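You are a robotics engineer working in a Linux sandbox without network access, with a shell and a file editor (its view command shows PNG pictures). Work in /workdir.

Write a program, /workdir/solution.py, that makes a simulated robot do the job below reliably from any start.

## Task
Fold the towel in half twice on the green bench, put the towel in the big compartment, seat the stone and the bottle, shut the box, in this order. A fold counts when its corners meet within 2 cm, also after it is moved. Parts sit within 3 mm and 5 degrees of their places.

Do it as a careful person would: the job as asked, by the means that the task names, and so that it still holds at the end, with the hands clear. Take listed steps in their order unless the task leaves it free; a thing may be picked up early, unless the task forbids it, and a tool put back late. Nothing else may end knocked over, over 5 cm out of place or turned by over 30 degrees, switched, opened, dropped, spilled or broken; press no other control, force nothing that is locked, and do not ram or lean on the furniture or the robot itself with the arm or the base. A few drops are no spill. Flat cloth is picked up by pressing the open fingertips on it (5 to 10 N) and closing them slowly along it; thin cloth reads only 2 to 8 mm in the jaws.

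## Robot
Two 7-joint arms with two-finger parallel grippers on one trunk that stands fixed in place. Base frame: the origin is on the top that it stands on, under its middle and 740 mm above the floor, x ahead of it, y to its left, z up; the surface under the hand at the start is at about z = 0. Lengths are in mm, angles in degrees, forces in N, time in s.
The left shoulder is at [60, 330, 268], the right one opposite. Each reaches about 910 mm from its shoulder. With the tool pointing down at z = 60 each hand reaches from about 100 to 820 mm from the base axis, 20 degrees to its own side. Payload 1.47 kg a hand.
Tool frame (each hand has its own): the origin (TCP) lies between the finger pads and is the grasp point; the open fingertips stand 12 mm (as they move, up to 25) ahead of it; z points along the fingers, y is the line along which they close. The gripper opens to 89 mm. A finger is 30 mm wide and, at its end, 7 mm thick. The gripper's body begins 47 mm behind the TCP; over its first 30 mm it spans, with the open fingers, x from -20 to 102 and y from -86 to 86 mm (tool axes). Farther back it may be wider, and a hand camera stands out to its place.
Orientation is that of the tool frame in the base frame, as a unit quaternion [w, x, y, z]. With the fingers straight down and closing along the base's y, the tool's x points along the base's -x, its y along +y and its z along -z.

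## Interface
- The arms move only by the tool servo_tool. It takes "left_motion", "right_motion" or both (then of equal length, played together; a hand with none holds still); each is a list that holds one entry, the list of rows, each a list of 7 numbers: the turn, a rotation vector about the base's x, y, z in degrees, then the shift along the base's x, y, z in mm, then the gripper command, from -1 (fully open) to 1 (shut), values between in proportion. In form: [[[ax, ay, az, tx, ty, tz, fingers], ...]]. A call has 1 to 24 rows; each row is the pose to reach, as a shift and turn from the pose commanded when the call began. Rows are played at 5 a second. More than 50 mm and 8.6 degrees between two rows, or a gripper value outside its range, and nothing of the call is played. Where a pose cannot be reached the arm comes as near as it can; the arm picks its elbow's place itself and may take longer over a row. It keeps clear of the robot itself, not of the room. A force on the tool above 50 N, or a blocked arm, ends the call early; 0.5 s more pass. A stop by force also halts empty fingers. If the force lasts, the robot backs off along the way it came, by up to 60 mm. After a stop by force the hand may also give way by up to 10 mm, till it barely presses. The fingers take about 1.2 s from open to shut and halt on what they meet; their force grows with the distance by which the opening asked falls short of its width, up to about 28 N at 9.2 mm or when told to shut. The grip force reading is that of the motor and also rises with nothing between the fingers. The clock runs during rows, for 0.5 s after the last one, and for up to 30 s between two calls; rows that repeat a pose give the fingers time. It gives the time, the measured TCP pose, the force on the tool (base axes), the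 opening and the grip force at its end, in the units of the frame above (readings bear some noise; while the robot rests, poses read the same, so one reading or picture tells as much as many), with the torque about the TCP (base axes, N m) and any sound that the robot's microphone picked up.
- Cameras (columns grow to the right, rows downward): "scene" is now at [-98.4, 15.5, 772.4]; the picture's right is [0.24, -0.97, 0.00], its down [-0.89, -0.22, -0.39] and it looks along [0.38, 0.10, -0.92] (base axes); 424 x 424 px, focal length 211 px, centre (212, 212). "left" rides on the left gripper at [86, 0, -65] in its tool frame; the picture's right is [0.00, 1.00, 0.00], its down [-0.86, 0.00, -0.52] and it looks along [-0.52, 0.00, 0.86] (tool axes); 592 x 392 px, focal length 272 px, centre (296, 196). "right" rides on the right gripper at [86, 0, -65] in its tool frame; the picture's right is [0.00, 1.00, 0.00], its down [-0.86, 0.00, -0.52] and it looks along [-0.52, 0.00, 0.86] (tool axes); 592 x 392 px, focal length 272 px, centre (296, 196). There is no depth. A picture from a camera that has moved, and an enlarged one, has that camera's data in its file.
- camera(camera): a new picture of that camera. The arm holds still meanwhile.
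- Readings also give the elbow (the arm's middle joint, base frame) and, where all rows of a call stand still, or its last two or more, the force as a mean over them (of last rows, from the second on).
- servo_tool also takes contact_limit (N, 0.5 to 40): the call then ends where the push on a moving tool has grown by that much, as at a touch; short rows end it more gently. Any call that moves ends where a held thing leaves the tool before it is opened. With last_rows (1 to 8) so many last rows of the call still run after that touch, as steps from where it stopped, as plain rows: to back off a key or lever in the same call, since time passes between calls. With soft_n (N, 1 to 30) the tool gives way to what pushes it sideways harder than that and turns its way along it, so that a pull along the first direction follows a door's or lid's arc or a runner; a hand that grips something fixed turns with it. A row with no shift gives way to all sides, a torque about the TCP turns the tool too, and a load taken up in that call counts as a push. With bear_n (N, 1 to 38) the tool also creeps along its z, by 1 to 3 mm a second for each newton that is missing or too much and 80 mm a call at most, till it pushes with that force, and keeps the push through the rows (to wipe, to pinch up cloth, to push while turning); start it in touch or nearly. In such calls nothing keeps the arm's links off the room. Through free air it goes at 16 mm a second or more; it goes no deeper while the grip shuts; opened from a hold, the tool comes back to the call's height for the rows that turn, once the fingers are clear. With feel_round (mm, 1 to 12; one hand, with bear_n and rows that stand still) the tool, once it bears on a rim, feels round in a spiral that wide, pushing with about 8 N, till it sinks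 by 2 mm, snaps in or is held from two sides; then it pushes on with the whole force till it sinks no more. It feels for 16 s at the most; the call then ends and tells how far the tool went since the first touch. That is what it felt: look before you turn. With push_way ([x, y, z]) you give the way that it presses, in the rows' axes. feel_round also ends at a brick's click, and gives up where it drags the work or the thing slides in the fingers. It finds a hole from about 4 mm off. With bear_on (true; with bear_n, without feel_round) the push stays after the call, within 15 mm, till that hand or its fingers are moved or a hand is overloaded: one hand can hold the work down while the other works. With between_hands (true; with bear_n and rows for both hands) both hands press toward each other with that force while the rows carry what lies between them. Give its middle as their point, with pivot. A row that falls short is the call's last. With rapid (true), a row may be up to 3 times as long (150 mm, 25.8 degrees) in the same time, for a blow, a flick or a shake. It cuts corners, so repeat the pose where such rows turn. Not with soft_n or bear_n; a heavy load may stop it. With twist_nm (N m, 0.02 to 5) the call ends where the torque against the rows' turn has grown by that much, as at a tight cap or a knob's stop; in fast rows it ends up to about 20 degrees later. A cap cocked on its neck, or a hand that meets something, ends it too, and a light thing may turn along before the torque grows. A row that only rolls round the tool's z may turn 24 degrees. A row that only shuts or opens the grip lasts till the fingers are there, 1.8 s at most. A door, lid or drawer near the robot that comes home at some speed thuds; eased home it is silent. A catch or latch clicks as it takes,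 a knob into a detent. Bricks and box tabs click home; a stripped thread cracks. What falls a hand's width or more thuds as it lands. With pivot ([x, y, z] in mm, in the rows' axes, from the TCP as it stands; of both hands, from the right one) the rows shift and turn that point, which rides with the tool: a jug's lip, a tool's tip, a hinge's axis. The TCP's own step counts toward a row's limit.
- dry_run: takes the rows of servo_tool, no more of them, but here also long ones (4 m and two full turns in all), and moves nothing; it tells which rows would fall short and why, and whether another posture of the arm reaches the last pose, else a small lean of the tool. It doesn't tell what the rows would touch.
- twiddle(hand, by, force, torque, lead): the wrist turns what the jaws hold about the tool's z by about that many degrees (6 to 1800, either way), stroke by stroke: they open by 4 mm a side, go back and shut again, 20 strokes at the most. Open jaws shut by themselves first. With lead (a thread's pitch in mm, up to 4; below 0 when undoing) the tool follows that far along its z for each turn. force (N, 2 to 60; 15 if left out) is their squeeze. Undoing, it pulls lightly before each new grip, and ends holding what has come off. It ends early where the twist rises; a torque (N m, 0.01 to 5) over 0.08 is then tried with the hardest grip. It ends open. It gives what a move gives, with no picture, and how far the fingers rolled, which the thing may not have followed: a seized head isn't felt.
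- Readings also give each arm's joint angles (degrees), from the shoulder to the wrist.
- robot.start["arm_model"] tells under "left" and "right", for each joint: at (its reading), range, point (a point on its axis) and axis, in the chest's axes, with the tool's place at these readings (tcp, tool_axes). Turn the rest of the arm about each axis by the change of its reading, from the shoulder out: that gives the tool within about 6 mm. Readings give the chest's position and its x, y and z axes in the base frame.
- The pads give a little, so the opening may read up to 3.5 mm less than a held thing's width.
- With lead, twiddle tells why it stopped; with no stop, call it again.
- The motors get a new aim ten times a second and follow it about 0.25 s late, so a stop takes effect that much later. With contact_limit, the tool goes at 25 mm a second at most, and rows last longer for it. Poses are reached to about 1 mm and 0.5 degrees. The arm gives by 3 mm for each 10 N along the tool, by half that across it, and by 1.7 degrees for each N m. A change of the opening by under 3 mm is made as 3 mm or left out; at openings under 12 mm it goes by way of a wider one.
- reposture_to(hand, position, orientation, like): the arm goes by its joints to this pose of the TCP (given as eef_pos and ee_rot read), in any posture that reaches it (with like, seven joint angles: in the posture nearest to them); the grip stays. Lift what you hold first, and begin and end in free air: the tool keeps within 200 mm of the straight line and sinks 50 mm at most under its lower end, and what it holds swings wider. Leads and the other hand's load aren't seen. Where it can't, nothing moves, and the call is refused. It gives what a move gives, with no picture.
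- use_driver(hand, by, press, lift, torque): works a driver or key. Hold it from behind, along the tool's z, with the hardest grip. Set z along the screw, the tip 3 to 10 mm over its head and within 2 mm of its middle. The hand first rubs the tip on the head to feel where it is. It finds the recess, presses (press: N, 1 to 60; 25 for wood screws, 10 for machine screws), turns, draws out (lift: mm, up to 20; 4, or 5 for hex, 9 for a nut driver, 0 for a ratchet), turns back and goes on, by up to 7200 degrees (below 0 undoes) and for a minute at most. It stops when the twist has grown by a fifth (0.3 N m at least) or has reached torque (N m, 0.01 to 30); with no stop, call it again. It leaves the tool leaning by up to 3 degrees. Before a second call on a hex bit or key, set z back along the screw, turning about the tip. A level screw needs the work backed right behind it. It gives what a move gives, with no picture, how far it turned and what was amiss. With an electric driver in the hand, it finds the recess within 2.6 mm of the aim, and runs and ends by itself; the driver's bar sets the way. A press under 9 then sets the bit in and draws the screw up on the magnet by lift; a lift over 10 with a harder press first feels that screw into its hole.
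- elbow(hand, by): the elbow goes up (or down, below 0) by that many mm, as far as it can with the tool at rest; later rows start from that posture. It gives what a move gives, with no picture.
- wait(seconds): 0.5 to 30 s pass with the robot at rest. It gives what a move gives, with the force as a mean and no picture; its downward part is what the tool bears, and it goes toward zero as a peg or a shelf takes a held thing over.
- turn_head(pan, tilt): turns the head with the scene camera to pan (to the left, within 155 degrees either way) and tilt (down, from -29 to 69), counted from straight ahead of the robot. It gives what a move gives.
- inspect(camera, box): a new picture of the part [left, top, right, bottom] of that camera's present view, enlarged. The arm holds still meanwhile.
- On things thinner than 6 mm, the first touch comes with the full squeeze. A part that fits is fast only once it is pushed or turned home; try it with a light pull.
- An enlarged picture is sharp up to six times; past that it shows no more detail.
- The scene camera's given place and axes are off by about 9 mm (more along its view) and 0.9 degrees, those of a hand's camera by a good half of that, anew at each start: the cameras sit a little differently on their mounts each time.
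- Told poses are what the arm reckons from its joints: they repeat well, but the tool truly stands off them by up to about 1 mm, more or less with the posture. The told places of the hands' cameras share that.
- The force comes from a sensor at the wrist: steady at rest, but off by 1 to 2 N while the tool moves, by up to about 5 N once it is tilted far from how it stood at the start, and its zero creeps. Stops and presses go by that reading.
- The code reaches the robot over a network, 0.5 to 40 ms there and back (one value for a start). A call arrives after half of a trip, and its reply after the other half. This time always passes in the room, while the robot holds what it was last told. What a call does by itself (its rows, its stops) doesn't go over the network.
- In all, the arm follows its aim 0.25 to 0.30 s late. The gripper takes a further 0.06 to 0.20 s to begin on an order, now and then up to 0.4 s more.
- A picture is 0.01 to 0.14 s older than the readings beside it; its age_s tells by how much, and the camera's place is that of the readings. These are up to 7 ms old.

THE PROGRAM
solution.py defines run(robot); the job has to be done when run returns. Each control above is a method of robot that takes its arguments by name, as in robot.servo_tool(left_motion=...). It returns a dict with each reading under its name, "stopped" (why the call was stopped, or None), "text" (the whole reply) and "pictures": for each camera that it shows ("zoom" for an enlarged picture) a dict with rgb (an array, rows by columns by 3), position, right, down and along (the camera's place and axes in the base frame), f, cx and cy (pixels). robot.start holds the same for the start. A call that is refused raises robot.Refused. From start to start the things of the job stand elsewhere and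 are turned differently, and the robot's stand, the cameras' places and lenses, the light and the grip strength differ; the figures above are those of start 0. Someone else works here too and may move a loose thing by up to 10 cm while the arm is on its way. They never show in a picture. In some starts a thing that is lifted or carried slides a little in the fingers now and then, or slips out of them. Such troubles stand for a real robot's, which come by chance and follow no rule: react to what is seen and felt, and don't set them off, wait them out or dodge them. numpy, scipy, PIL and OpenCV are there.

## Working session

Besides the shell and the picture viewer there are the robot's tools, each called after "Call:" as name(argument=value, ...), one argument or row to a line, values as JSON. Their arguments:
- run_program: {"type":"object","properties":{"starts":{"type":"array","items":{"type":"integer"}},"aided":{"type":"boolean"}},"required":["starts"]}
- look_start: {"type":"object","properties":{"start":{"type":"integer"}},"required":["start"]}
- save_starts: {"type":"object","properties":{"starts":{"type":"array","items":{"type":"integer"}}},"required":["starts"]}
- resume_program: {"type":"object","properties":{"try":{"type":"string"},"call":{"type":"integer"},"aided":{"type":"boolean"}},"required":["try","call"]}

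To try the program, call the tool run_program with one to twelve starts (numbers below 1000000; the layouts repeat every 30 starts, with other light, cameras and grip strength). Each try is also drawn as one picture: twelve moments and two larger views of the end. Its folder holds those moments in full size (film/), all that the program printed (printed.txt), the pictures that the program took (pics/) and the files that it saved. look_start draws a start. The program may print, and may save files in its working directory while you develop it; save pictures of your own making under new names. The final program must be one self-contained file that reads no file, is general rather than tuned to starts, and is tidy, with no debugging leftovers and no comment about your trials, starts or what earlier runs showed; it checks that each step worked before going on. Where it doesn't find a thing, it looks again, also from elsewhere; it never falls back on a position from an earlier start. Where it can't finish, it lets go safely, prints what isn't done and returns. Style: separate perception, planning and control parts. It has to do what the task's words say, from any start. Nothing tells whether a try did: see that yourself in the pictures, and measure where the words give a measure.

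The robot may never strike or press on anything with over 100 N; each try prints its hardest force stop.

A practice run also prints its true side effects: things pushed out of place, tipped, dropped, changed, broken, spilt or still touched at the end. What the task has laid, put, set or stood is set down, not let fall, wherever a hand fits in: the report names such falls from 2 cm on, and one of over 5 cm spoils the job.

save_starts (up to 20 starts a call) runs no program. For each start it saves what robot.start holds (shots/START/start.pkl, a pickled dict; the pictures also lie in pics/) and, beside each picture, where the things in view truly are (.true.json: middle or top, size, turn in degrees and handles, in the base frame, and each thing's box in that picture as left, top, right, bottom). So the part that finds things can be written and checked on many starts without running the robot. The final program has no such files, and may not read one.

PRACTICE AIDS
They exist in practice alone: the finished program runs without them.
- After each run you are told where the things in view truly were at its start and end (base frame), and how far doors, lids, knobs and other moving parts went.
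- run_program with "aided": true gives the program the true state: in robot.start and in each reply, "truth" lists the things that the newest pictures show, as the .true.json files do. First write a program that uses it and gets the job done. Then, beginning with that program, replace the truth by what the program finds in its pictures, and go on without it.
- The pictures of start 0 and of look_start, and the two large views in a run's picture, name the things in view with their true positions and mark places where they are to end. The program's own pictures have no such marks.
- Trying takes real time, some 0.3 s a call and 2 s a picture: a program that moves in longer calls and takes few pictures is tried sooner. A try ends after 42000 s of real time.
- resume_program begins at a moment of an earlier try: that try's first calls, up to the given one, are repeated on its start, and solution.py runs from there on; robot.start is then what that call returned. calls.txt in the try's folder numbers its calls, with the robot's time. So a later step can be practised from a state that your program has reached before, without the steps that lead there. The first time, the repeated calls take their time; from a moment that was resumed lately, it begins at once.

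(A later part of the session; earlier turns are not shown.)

```bash
cd /workdir && python3 dev/ho.py 173; grep -hE "STOP|refused|TEXT" runs/173_start*/log.txt | grep -v "left the tool" | cut -c1-200
```

```text
173_30 bitten [(2.8, 3.9)] | FLAP r -1 0 3 [ 2. -7. 28.] | clamp left 1.6 | hang 3 [ -6.5 0.4 -16.8] | entered -8.0 0.83 3.0 55 21 4.0 | clamp right 1.9 | ran 2 [-14.6 0. -18.2]
173_32 bitten [(2.3, 27.7)] | FLAP l 1 -180 3 [-0. 8. 28.] | clamp right 1.7 | hang 3 [ -2.3 -0.1 -16.5] | entered -8.0 0.88 2.0 55 22 2.3 | clamp left 2.0 | ran 2 [-13.9 -0.4 -36.6]
173_33 bitten [(2.8, 5.6)] | FLAP l 1 -180 3 [-2. 4. 29.] | clamp right 1.6 | hang 3 [ -4.2 0.1 -17.3] | entered -8.0 0.85 1.0 62 25 4.8 | clamp left 2.0 | ran 2 [-20.4 0.3 -17.7]
173_34 bitten [(2.7, 5.1)] | FLAP l 1 -180 3 [-1. 9. 29.] | clamp right 1.7 | hang 3 [ -6.3 -0.3 -15.1] | entered -8.0 0.86 -2.0 55 19 9.9 | lost True -7:13 | hang 3 [ -5.9 -0.3 -15.3] | entered -8.0 0.86 0.0 54 18 11.2 | lost True -5:17 | hang 3 [ -5.4 -0.2 -15.1] |
173_36 bitten [(2.7, 6.8)] | FLAP r 1 0 3 [ 6. 20. 23.] | clamp left 2.0 | hang 3 [ 3.2 0.2 -19.9] | entered -8.0 0.86 5.0 58 25 5.1 | clamp right 2.0 | ran 0 [-14.4 0.3 -11.4]
173_37 bitten [(2.2, 28.3)] | FLAP r -1 -180 3 [-7. 13. 27.] | clamp left 1.5 | hang 3 [ 0.7 -0.5 -15.3]
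173_60 bitten [(2.3, 28.2)] | FLAP r -1 0 3 [ 5. -9. 26.] | clamp left 1.6 | hang 3 [ -2.9 -0.1 -17.6] | entered -8.0 0.83 3.0 53 19 4.7 | clamp right 2.0 | ran 2 [-11.6 0.1 -17.3]
173_62 bitten [(2.8, 9.2)] | FLAP l 1 -180 3 [-4. -0. 26.] | clamp right 0.0
173_63 bitten [(2.3, 27.8)] | FLAP l 1 -180 3 [ 1. 5. 29.] | clamp right 2.1 | hang 3 [ -6.1 0.3 -16.5] | entered -8.0 0.7 -1.0 62 16 5.3 | clamp left 2.1 | ran 2 [-13.8 0.5 -16.7]
173_64 bitten [(2.4, 28.1)] | FLAP l 1 -180 3 [-1. 10. 29.] | clamp right 1.6 | hang 3 [ -1.3 -0.2 -15.7] | entered -8.0 0.87 2.0 55 19 4.8 | clamp left 1.9 | ran 2 [-15.4 0.6 -17. ]
173_66 bitten [(2.8, 5.5)] | FLAP r 1 0 3 [ 7. 20. 24.] | clamp left 2.0 | hang 3 [ 4.8 0.1 -19.8] | entered -8.0 0.85 5.0 57 28 4.8 | clamp right 2.0 | ran 0 [ -9.7 -0.5 -27. ]
173_67 bitten [(2.8, 4.1)] | FLAP r 1 0 3 [ 5. 13. 26.] | clamp left 2.1 | hang 3 [ 2.4 0.2 -9.7] | entered -8.0 0.85 4.0 54 20 10.8 | lost True -1:21 | hang 3 [ 1.8 -0.1 -4. ] | entered -8.0 0.87 11.0 54 20 10.8 | entered 2.0 0.86 -2.0 56 22 4.8 | lost True 3:20 | h
[82 149s] TEXT right hand out of reach, approached as far as the arm can: row 10 (row 10: joint 7 at its end (1 is at the shoulder); short by 3.0 mm and 7.0 degrees)
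[83 152s] TEXT right hand out of reach, approached as far as the arm can: row 1 (row 1: joint 7 at its end (1 is at the shoulder); short by 3.0 mm and 8.0 degrees)
[84 152s] TEXT right hand out of reach, approached as far as the arm can: row 1 (row 1: joint 7 at its end (1 is at the shoulder); short by 3.0 mm and 8.0 degrees)
[85 153s] TEXT right hand out of reach, approached as far as the arm can: row 1 (row 1: joint 7 at its end (1 is at the shoulder); short by 2.0 mm and 8.0 degrees)
[86 154s] TEXT right hand out of reach, approached as far as the arm can: row 1 (row 1: joint 7 at its end (1 is at the shoulder); short by 3.0 mm and 8.0 degrees)
[87 155s] TEXT right hand out of reach, approached as far as the arm can: row 1 (row 1: joint 7 at its end (1 is at the shoulder); short by 3.0 mm and 8.0 degrees)
[88 156s] TEXT right hand out of reach, approached as far as the arm can: row 1 (row 1: joint 7 at its end (1 is at the shoulder); short by 3.0 mm and 8.0 degrees)
[89 156s] TEXT right hand out of reach, approached as far as the arm can: row 1 (row 1: joint 7 at its end (1 is at the shoulder); short by 3.0 mm and 8.0 degrees)
[90 157s] TEXT right hand out of reach, approached as far as the arm can: row 1 (row 1: joint 7 at its end (1 is at the shoulder); short by 3.0 mm and 8.0 degrees)
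[91 158s] TEXT right hand out of reach, approached as far as the arm can: row 1 (row 1: joint 7 at its end (1 is at the shoulder); short by 3.0 mm and 8.0 degrees)
[92 159s] TEXT right hand out of reach, approached as far as the arm can: row 1 (row 1: joint 7 at its end (1 is at the shoulder); short by 3.0 mm and 8.0 degrees)
[93 159s] TEXT right hand out of reach, approached as far as the arm can: row 1 (row 1: joint 7 at its end (1 is at the shoulder); short by 3.0 mm and 8.0 degrees)
[94 160s] TEXT right hand out of reach, approached as far as the arm can: row 1 (row 1: joint 7 at its end (1 is at the shoulder); short by 3.0 mm and 8.0 degrees)
[95 161s] TEXT right hand out of reach, approached as far as the arm can: row 1 (row 1: joint 7 at its end (1 is at the shoulder); short by 3.0 mm and 8.0 degrees)
[97 162s] TEXT right hand out of reach, approached as far as the arm can: row 1 (row 1: joint 7 at its end (1 is at the shoulder); short by 14.0 mm and 8.0 degrees)
[98 162s] TEXT right hand out of reach, approached as far as the arm can: row 1 (row 1: joint 7 at its end (1 is at the shoulder); short by 15.0 mm and 8.0 degrees)
[99 163s] TEXT right hand out of reach, approached as far as the arm can: row 1 (row 1: joint 7 at its end (1 is at the shoulder); short by 15.0 mm and 8.0 degrees)
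```

```bash
cd /workdir && grep -E "entered|lost|ran " runs/173_start{34,67}/log.txt | cut -d/ -f2- | cut -c1-100; cd dev; python3 - <<'E'
from views import *
import re
ims=[]
def add(f): ims.append(cv2.resize(cv2.imread(f)[...,::-1],(256,256)))
for s in (34,67,62):
    d=f'../runs/173_start{s}'
    for t in ('top','offer','hang'):
        for f in sorted(glob.glob(f'{d}/f*_{t}.png'))[:1]: add(f)
    n=[int(l[1:].split()[0]) for l in open(d+'/log.txt') if 'entered' in l]
    if n: ims.append(cv2.resize(load(f'{d}/v{n[0]:03d}.pkl').rgb.astype(np.uint8),(400,400))[50:306,72:328])
for s in (64,36):
    d=f'../runs/173_start{s}'; add(sorted(glob.glob(f'{d}/f*_hang.png'))[0])
save(ims,4)
E
```

```text
173_start34/log.txt:[86 161s] entered -8.0 0.86 -2.0 55 19 9.9
173_start34/log.txt:[88 162s] lost True -7:13
173_start34/log.txt:[95 182s] entered -8.0 0.86 0.0 54 18 11.2
173_start34/log.txt:[97 183s] lost True -5:17
173_start34/log.txt:[104 203s] entered -8.0 0.84 0.0 54 18 11.2
173_start34/log.txt:[106 204s] lost True -5:17
173_start67/log.txt:[90 173s] entered -8.0 0.85 4.0 54 20 10.8
173_start67/log.txt:[92 175s] lost True -1:21
173_start67/log.txt:[99 191s] entered -8.0 0.87 11.0 54 20 10.8
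173_start67/log.txt:[103 196s] entered 2.0 0.86 -2.0 56 22 4.8
173_start67/log.txt:[105 197s] lost True 3:20
173_start67/log.txt:[112 212s] entered -8.0 0.87 12.0 54 20 11.3
173_start67/log.txt:[116 218s] entered 2.0 0.86 3.0 54 20 11.3
173_start67/log.txt:[118 219s] lost True 8:20
```

View /workdir/dev/m.png

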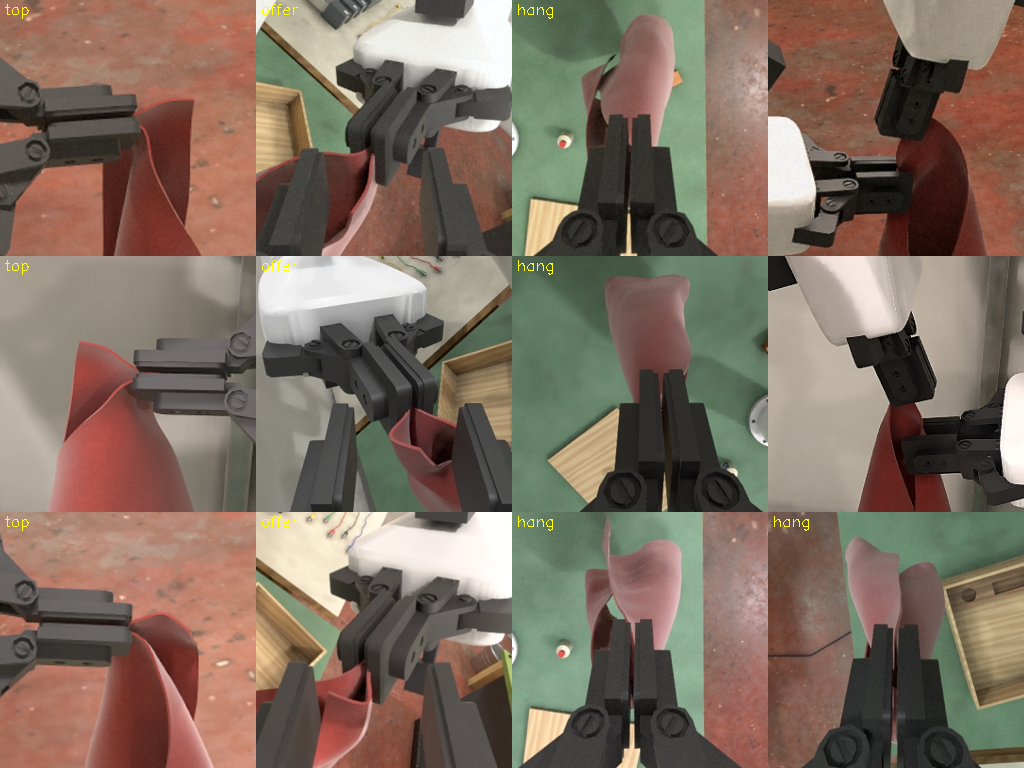

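```bash
cd /workdir && wc -l src/*.py && cat src/i_unfurl.py && cat src/k_job.py
```

```text
   251 src/a_head.py
   103 src/b_view.py
   285 src/c_edges.py
   190 src/d_towel.py
   142 src/e_arm.py
    99 src/f_route.py
   142 src/g_parts.py
   587 src/g_strokes.py
   393 src/h_control.py
   191 src/i_parts.py
   102 src/i_unfurl.py
   292 src/j_folder.py
    42 src/k_job.py
  2819 total


class Unfurler:
    """Gets a pinched towel to hang from two neighbouring corners, each held by its faces."""

    ENTRY, END, DEPTH, GAP = 38.0, 270.0, 16.0, 5.0

    def __init__(self, place, meeting):
        self.place, self.arms, self.eyes, self.meeting = place, place.arms, place.eyes, meeting
        self.runner, self.holder = meeting.runner, meeting.holder

    def _move(self, goals, step=25.0, settle=1, **options):
        return self.arms.move(goals, step, settle, lenient=True, **options)

    def _check_grip(self, hand):
        if not self.arms.holds_cloth(hand):
            raise Trouble("the towel is not in the fingers")

    def _clamp(self, hand):
        """Shuts a hand, a second time if it halts on a twist of the cloth. Returns whether it holds a single layer."""
        arms = self.arms
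        for again in (False, True):
            if again:
                arms.grip({hand: 14.0}, rows=2)
            arms.play({hand: [arms.aim[hand]] * 2}, {hand: 0.0}, lenient=True)
            if arms.width(hand) < 3.6:
                break
        note("clamp", hand, arms.width(hand))
        return arms.holds_cloth(hand) and arms.width(hand) < 2.3

    def _side_view(self):
        tool = self.arms.pose(self.runner)
        return self.eyes.enlarge("scene", tool.outward(cuboid(250, 2, -110, 140))), tool

    def _hand_over(self):
        """Turns the pinch level, so that the corner stands out from it, and takes the corner with the other hand."""
        arms, place, meeting, runner, holder = self.arms, self.place, self.meeting, self.runner, self.holder
        place.steer(runner, meeting.offering(0.0, 25.0))
        self._move({runner: meeting.offering(0.0)})
        self._check_grip(runner)
        arms.grip({holder: 36.0})
        place.steer(holder, meeting.taking(90.0))
        peek("offer", meeting)
        self._move({holder: meeting.taking(0.0)}, 15.0)
        peek("around", meeting)
        arms.grip({holder: 14.0}, rows=3)
        if not self._clamp(holder):
            raise Trouble("the corner of the towel was not caught")
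        peek("taken", meeting)
        arms.grip({runner: 50.0}, rows=3)
        self._move({runner: meeting.offering(90.0)}, 20.0, settle=0)

    def _enter(self):
        """Puts the runner's fingers loosely round the hem under the holder. Returns a gauge and how far out they stand."""
        out = -8.0
        for _ in range(3):
            self._move({self.runner: self.meeting.running(out, self.ENTRY)}, 15.0)
            self.arms.grip({self.runner: self.GAP}, rows=4)
            sight = self._side_view()
            gauge = HemGauge(*sight)
            excess = gauge.depth(*sight) - self.DEPTH
            note("entered", out, gauge.fit, excess, gauge.row, gauge.column, self.arms.width(self.runner))
            if abs(excess) < 8.0:
                break
            self.arms.grip({self.runner: 40.0}, rows=2)
            out += np.clip(excess, -10.0, 10.0)
        else:
            raise Trouble("the hem of the towel was not caught")
        return gauge, out + excess

    def _run_down(self):
        """Runs down the hem, steering so that it stays well between the pads. Returns its depth at the end, or 0."""
        gauge, out = self._enter()
        log = []
        for length in np.linspace(self.ENTRY, self.END, 9)[1:]:
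            out = min(out + 3.0, length / 2)
            snagged = self._move({self.runner: self.meeting.running(out, np.sqrt(length ** 2 - out ** 2))}, 10.0, contact_limit=5.0)
            self._check_grip(self.holder)
            depth = gauge.depth(*self._side_view())
            log.append(f"{out:.0f}:{depth:.0f}")
            if snagged or depth < 4.0:
                note("lost", snagged, *log)
                return 0.0
            out += np.clip(depth - self.DEPTH, -10.0, 15.0)
        note("ran", *log)
        return depth

    def unfurl(self):
        """Returns for each hand how far its fingertips are from the held hem and from the hem next to it."""
        arms, meeting, runner = self.arms, self.meeting, self.runner
        self.eyes.turn_head(meeting.top[1] / 8, 46.0)
        self._hand_over()
        for _ in range(3):
            self._move({self.holder: meeting.holding(), runner: meeting.running(130.0, 45.0)}, settle=5)
            peek("hang", meeting)
            depth = self._run_down()
            if depth and self._clamp(runner):
                peek("ran", meeting)
                return {runner: (depth, 6.0 + depth / 3), self.holder: (PINCH_INSET, CORNER_DEPTH + 2)}
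            arms.grip({runner: 50.0}, rows=2)
            self._move({runner: arms.aim[runner].shifted(-80 * arms.aim[runner].axes[:, 2])}, settle=0)
        raise Trouble("the hem of the towel could not be followed")


# ======================================================================================
# The job
# ======================================================================================

def persist(step, tries):
    """Repeats a step, which looks anew each time, till it goes through."""
    for tries_left in range(tries - 1, -1, -1):
        try:
            return step()
        except Trouble:
            if not tries_left:
                raise


def pack_towel(place, packer):
    folder = Folder(place, packer)
    for _ in range(30):
        persist(lambda: folder.make(folder.find_holds()), 8)
        if folder.stroke is STOW:
            place.towel = None
            return
    raise Trouble("its folds did not come out neat")


def run(robot):
    place = Workplace(robot)
    packer = Packer(place)
    steps = {"find the things": lambda: persist(place.survey, 3),
             "fold the towel and put it in the box": lambda: pack_towel(place, packer),
             "seat the stone": lambda: persist(lambda: packer.seat("stone"), 12),
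             "seat the bottle": lambda: persist(lambda: packer.seat("bottle"), 12),
             "shut the box": lambda: persist(lambda: packer.seat("lid"), 12)}
    for index, step in enumerate(steps.values()):
        try:
            step()
        except Trouble as trouble:
            print(f"Not done: {'; '.join(list(steps)[index:])} ({trouble}).")
            break
    with contextlib.suppress(Trouble):
        place.rest(*HANDS)
```

```bash
cd /workdir && cat src/j_folder.py
```

```text
class Folder:
    """Handles the towel. `stroke` is the last one that laid it down, at the frame `station`."""

    def __init__(self, place, packer):
        self.place, self.arms, self.eyes, self.packer = place, place.arms, place.eyes, packer
        self.planner = StrokePlanner(place.room, place.things["box"])
        self.stance = self.state = self.stroke = self.station = self.middle = None
        self.failed_bites, self.shifts_made = [], 0

    @property
    def hands(self):
        return [jaw.hand for jaw in self.stance]

    @property
    def joints(self):
        return {hand: self.arms.joints(hand) for hand in self.hands}

    @property
    def holding(self):
        return [self.arms.holds_cloth(hand) for hand in self.hands]

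    @property
    def loose(self):
        return {name: thing.prism for name, thing in self.place.things.items() if name in SEATS}

    def _check_grip(self):
        if not all(self.holding):
            raise Trouble("the towel is not in the fingers")

    def _see(self, hand):
        return Towel([self.eyes.look(hand)], self.place.bench)

    def _play(self, states, openings=None, **options):
        openings = [self.arms.opening[self.hands[0]]] * len(states) if openings is None else openings
        paths = {jaw.hand: [jaw.pose(state[index], max(opening, 3.0)) for state, opening in zip(states, openings)]
                 for index, jaw in enumerate(self.stance)}
        touched = self.arms.play(paths, dict.fromkeys(paths, openings), lenient=True, **options)
        self.state = states[-1].copy()
        return touched

    def _glide(self, states, step, settle=0, **options):
        return self._play([*glide([self.state, *states], step), *[states[-1]] * settle], **options)

    def _at_height(self, height):
        return np.c_[self.state[:, :3], np.full(len(self.state), height), self.state[:, 4]]

    def _tip_height(self):
        return self.arms.pose(self.hands[0]).outward([0, 0, tip_length(0.0)])[2]

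    def _choose(self, holds):
        """The best course for one of the holds, with the loose things taken out of its way."""
        place = self.place
        covered = [name for name, prism in self.loose.items() if place.towel.depth_inside(prism.centre) > 0]
        spots = self.failed_bites + [self.loose[name].centre for name in covered] * 3
        holds = [replace(hold, cost=hold.cost + 25 * sum(norm(bite[:2] - spot) < 35 for bite in hold.bites for spot in spots))
                 for hold in holds]
        for course in self.planner.courses(holds, place.towel, self.loose, self.shifts_made):
            approach = plan_approach(course, place.room.without(*SEATS))
            if approach is not None:
                for name in SEATS:
                    if name not in covered:
                        self._clear(name, course)
                return course, approach
        raise Trouble("the hands do not get at the towel")

    def _clear(self, name, course):
        place = self.place
        berth = BERTH[name] if course.stroke.kind in ("spread", "pinch") else BERTH[name] / 4
        for _ in range(6):
            if name not in place.things or course.sweeps(place.towel, place.things[name].prism.lattice(15)).min() > berth:
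                return
            with contextlib.suppress(Trouble):
                place.measure(name)
                self.packer.put_aside(name, lambda thing: plan_parking(thing, course, place.towel, place.room))

    def _touch(self, frames, rub):
        """Brings the fingertips down on the cloth. Returns the force and the moment on the first hand just before."""
        self._glide([rub.state(frames, rub.first, 44.0)], 20.0, settle=3)
        idle = self.arms.load(self.hands[0])
        self._glide([rub.state(frames, rub.first)], 6.0, contact_limit=6.0)
        tips = [self.arms.pose(jaw.hand).point - jaw.pose(state, rub.first).point for jaw, state in zip(self.stance, self.state)]
        if np.max(tips, axis=0)[2] > 14:
            raise Trouble("the fingers met something under the towel")
        return idle

    def _level(self, frames, rub, idle):
        """Tilts a jaw till both of its fingers press. Returns the rub with that tilt."""
        for _ in range(4):
            self._play([rub.state(frames, rub.first, 2.0)] * 4, bear_n=rub.force)
            force, moment = self.arms.load(self.hands[0]) - idle
            moment = moment + np.cross(tip_length(rub.first) * UP, force)
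            on_heel = moment[:2] @ left_of(direction(frames[0, 2])) / max(force[2], 2.0) / (rub.first / 2 + 3.5)
            note("level", rub.trim, on_heel, force[2])
            if abs(on_heel) < 0.4:
                break
            rub = replace(rub, trim=rub.trim - np.degrees(0.6 * np.clip(on_heel, -1.2, 1.2) / (rub.first + 7)))
        return rub

    def _rub(self, frames, rub):
        self._play([rub.state(frames, opening) for opening in rub.openings], rub.openings, bear_n=rub.force)

    def _aim_pinch(self, course):
        """Looks at the corner from just over it. Returns the frames for the pinch."""
        bite, way = course.carry[0][0, :3], course.stroke.side
        tip = placed(bite, -PINCH_ROOM, -way * PINCH_INSET, 45 * way)
        corner = self._see(self.hands[0]).corner_near(tip[:2], tip[2], 15.0)
        if corner is None:
            raise Trouble("the towel is not where it was")
        frame = next(hold.bites[0] for hold in pinching_holds(corner.frame, corner.spread) if hold.stroke == course.stroke)
        tw(f"pinch {corner.point - tip[:2]} {corner.spread:.0f} {wrap(frame[2] - bite[2]):.0f}", frame)
        return np.r_[frame[:2], bite[2] + wrap(frame[2] - bite[2])][None]

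    def _take_hold(self, course, approach):
        arms, place, rub, (jaw,) = self.arms, self.place, BITES[course.stroke.kind], course.stance
        place.rest(other(jaw.hand))
        place.rise(jaw.hand)
        arms.grip({jaw.hand: rub.first})
        place.go(jaw.hand, approach)
        self.stance, self.state = course.stance, course.carry[0] + [0, 0, 0, 75.0, 0]
        arms.move({jaw.hand: jaw.pose(self.state[0], rub.first)}, step=20.0, settle=1)
        frames = self._aim_pinch(course) if course.meeting else course.carry[0][:, :3]
        idle = self._touch(frames, rub)
        if not place.towel.is_seen_by(self.eyes.look(jaw.hand)):
            raise Trouble("the towel is not where it was")
        if course.stroke is not SHIFT:
            self._rub(frames, self._level(frames, rub, idle) if course.stroke.kind in ("flip", "stow") else rub)
            self._play([self.state] * 3)
            note("bitten", [(arms.width(hand), arms.reply[hand + "_gripper_force"]) for hand in self.hands])
            self._check_grip()
            if max(map(arms.width, self.hands)) > 20:
                raise Trouble("the fingers hold more than cloth")

    def _slide(self, course):
        """Slides the towel over the bench."""
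        start = course.carry[0][0, :3]
        self._play([self._at_height(2.0)] * 3, bear_n=6.0)
        self._glide(course.lay, 12.0, settle=1, bear_n=6.0)
        self.middle = moved(np.r_[self.place.towel.prism.centre, 0.0], start, course.station)[:2]
        self.station = self.stroke and moved(self.station, start, course.station)
        self.shifts_made += 1

    def _release(self, stroke):
        """Opens the jaws, rising so that a tilted one does not dig in, and lifts them off."""
        (opening, back), parts = stroke.release, np.linspace(0, 1, 7)[1:]
        rise = np.abs(np.sin(np.radians(self.state[:, 4:]))) * (opening / 2, 0.0)
        self._play([np.c_[placed(self.state, -back * part), self.state[:, 3:] + rise * part] for part in parts], opening * parts)
        self._glide([self._at_height(70.0)], 15.0)

    def _lift(self, course):
        """Lifts what was bitten; lays it back if a layer of a folded towel stays behind."""
        if course.stroke.kind in ("flip", "stow"):
            bite = course.carry[0][0, :3]
            way = course.carry[1:12] if course.stroke is not STOW else [STOW.state(bite, *key) for key in ((28.0, 12.0), (85.0, 80.0))]
            self._glide(way, 32.0, settle=2)
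            patch = Rect(bite[:2], bite[2], (16.0, 16.0)).lattice(4)
            behind = share_of(self.eyes.look(self.hands[0]), "towel", at_height(patch, 1.0))
            tw(f"peeled {behind:.2f}", bite)
            if behind > 0.5:
                self._glide(way[::-1], 24.0)
                self._play([BITES[course.stroke.kind].state(bite[None], opening, 10.0) for opening in range(0, 56, 11)], range(0, 56, 11))
                raise Trouble("a layer of the towel stayed behind")
        self._glide(course.carry[12 if course.stroke.kind == "flip" else 1:], 32.0, settle=2)

    def _spread(self, course):
        """Draws the hanging towel out over the bench."""
        self._glide(course.lay, 20.0, settle=1)
        self._check_grip()
        self._release(SPREAD)
        return SPREAD, course.station

    def _aim_halving(self, station):
        """The station that suits the corners on the bench, as far as the hands' cameras show them lying flat."""
        found = [(corner.point, tips[:2]) for hand, tips in zip(self.hands, HALVE.tips(station))
                 if (corner := self._see(hand).corner_near(tips[:2], tips[2], 60.0))]
        note("resting", found); tw("resting", station)
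        if len(found) == 2:
            (left, _), (right, _) = found
            return np.r_[(left + right) / 2, station[2] + wrap(heading(left_of(right - left)) - station[2])]
        return station + at_height(found[0][0] - found[0][1], 0.0) if found else station

    def _halve(self, pinch):
        """Lays the lower half on the bench and the held corners on its corners."""
        course, grips = pinch.sequel, Unfurler(self.place, pinch.meeting).unfurl()
        return self._halve2(course, grips)

    def _halve2(self, course, grips):
        station, grips = course.station, [grips[jaw.hand] for jaw in course.stance]
        stash(self, course, grips)
        self.stance, self.state = course.stance, course.carry[0]
        self.arms.move({jaw.hand: jaw.pose(state) for jaw, state in zip(self.stance, self.state)}, step=20.0, lenient=True)
        self._glide([*course.carry[1:-1], halving_states(course, station, grips)[0]], 28.0, settle=5)
        peek2("hang", self)
        for keys, step in ((slice(1, 5), 22.0), (slice(5, 6), 16.0), (slice(6, 7), 10.0)):
            self._glide(halving_states(course, station, grips)[keys], step, settle=1)
            self._check_grip()
            peek2("lay", self)
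            station = self._aim_halving(station) if keys.stop < 7 else station
        self._release(HALVE)
        peek2("off", self); tw("halved", station)
        return HALVE, station

    def _hover(self, frame, rub):
        self._glide([rub.state(frame[None], rub.first, 60.0)], 30.0)
        self._play([self.state], [rub.first])

    def _feel(self, frame):
        """Pats a spot with the shut fingertips. Returns the height at which they come to rest."""
        self._hover(frame, PAT)
        self._touch(frame[None], PAT)
        self._play([self._at_height(self._tip_height())] * 5, bear_n=PAT.force)
        height = self._tip_height()
        self._glide([self._at_height(60.0)], 30.0)
        return height

    def _flip(self, course):
        """Lays the held end on the other one, following that if it slides, and wipes it flat."""
        stroke, hand = course.stroke, self.hands[0]
        self._check_grip()
        tips = self._see(hand).square_corner(*stroke.tips(course.station))
        station = placed(np.r_[tips[:2], course.station[2]], -stroke.length)
        along, height, tilt = stroke.way[-1]
        self._glide([stroke.state(station, along - 15, height + 28, tilt)], 14.0)
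        for _ in range(3):
            self._glide([stroke.state(station, along, height, tilt)], 14.0, settle=1)
            self._check_grip()
            slid = -self._see(hand).edge_ahead(placed(station, stroke.length, *stroke.offsets, 180.0), 60.0)
            tw(f"landed {slid:.0f}", placed(station, stroke.length))
            if slid < 3.0:
                break
            station = placed(station, min(slid, 20.0))
        self._release(stroke)
        self._hover(placed(station, stroke.length - 85.0, 45.0 * stroke.side), WIPE)
        self.eyes.look(hand); tw("released", placed(station, stroke.length))
        frames = self.state[:, :3]
        self._touch(frames, WIPE)
        self._rub(frames, WIPE)
        self._glide([self._at_height(80.0)], 20.0)
        station = placed(np.r_[self._see(hand).square_corner(tips)[:2], station[2]], -stroke.length)
        tw("wiped", placed(station, stroke.length))
        peek2("flipped", self)
        return stroke, station

    def _stow(self, course):
        self._glide(course.lay, 20.0, settle=1)
        self._check_grip()
        self._release(STOW)
        self.eyes.look(self.hands[0]); tw("released", course.station)
        peek2("stowed", self)
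        return STOW, course.station

    def let_go(self):
        """Opens the fingers close over whatever is under them and takes the hands up."""
        arms = self.arms
        if not self.stance:
            return
        for hand in itertools.compress(self.hands, self.holding):
            if arms.aim[hand].point[2] > 60:
                with contextlib.suppress(Trouble):
                    arms.move({hand: arms.aim[hand].at(50.0)}, step=10.0, lenient=True, contact_limit=6.0)
        hands, self.stance = self.hands, None
        if min(arms.opening[hand] for hand in hands) < 30:
            arms.grip(dict.fromkeys(hands, 56.0), rows=4)
        middle = np.mean([arms.aim[hand].point for hand in hands], axis=0)
        with contextlib.suppress(Trouble):
            arms.move({hand: arms.aim[hand].shifted(max(100 - middle[2], 1.0) * UP) for hand in hands}, step=20.0, lenient=True)
            arms.move({hand: arms.aim[hand].shifted(25 * UP + 20 * unit(arms.aim[hand].point - middle)) for hand in hands}, lenient=True)

    def find_holds(self):
        """Looks at the towel. Returns the holds that take it further: to the next fold if the last one is good."""
        near, self.middle = self.middle, None
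        towel = self.place.find_towel(near)
        holds = folded_holds(towel, self.stroke, self.station) if self.stroke and self.stroke.kind in ("halve", "flip") else []
        return holds or unfolding_holds(towel)

    def make(self, holds):
        """Makes the stroke of the best of these holds, or slides the towel to where it can be made."""
        course, approach = self._choose(holds)
        note("COURSE", course.stroke, course.stance, course.cost, course.carry[0][:, :3].round().tolist(), course.station)
        self.failed_bites += list(course.carry[0][:, :2])
        try:
            self._take_hold(course, approach)
            if course.stroke is SHIFT:
                self._slide(course)
            else:
                self._lift(course)
                self.stroke, self.station = {"pinch": self._halve, "flip": self._flip, "stow": self._stow, "spread": self._spread}[course.stroke.kind](course)
                self.middle, self.shifts_made = self.stroke.middle(self.station), 0
            self.failed_bites = []
        finally:
            self.let_go()
```

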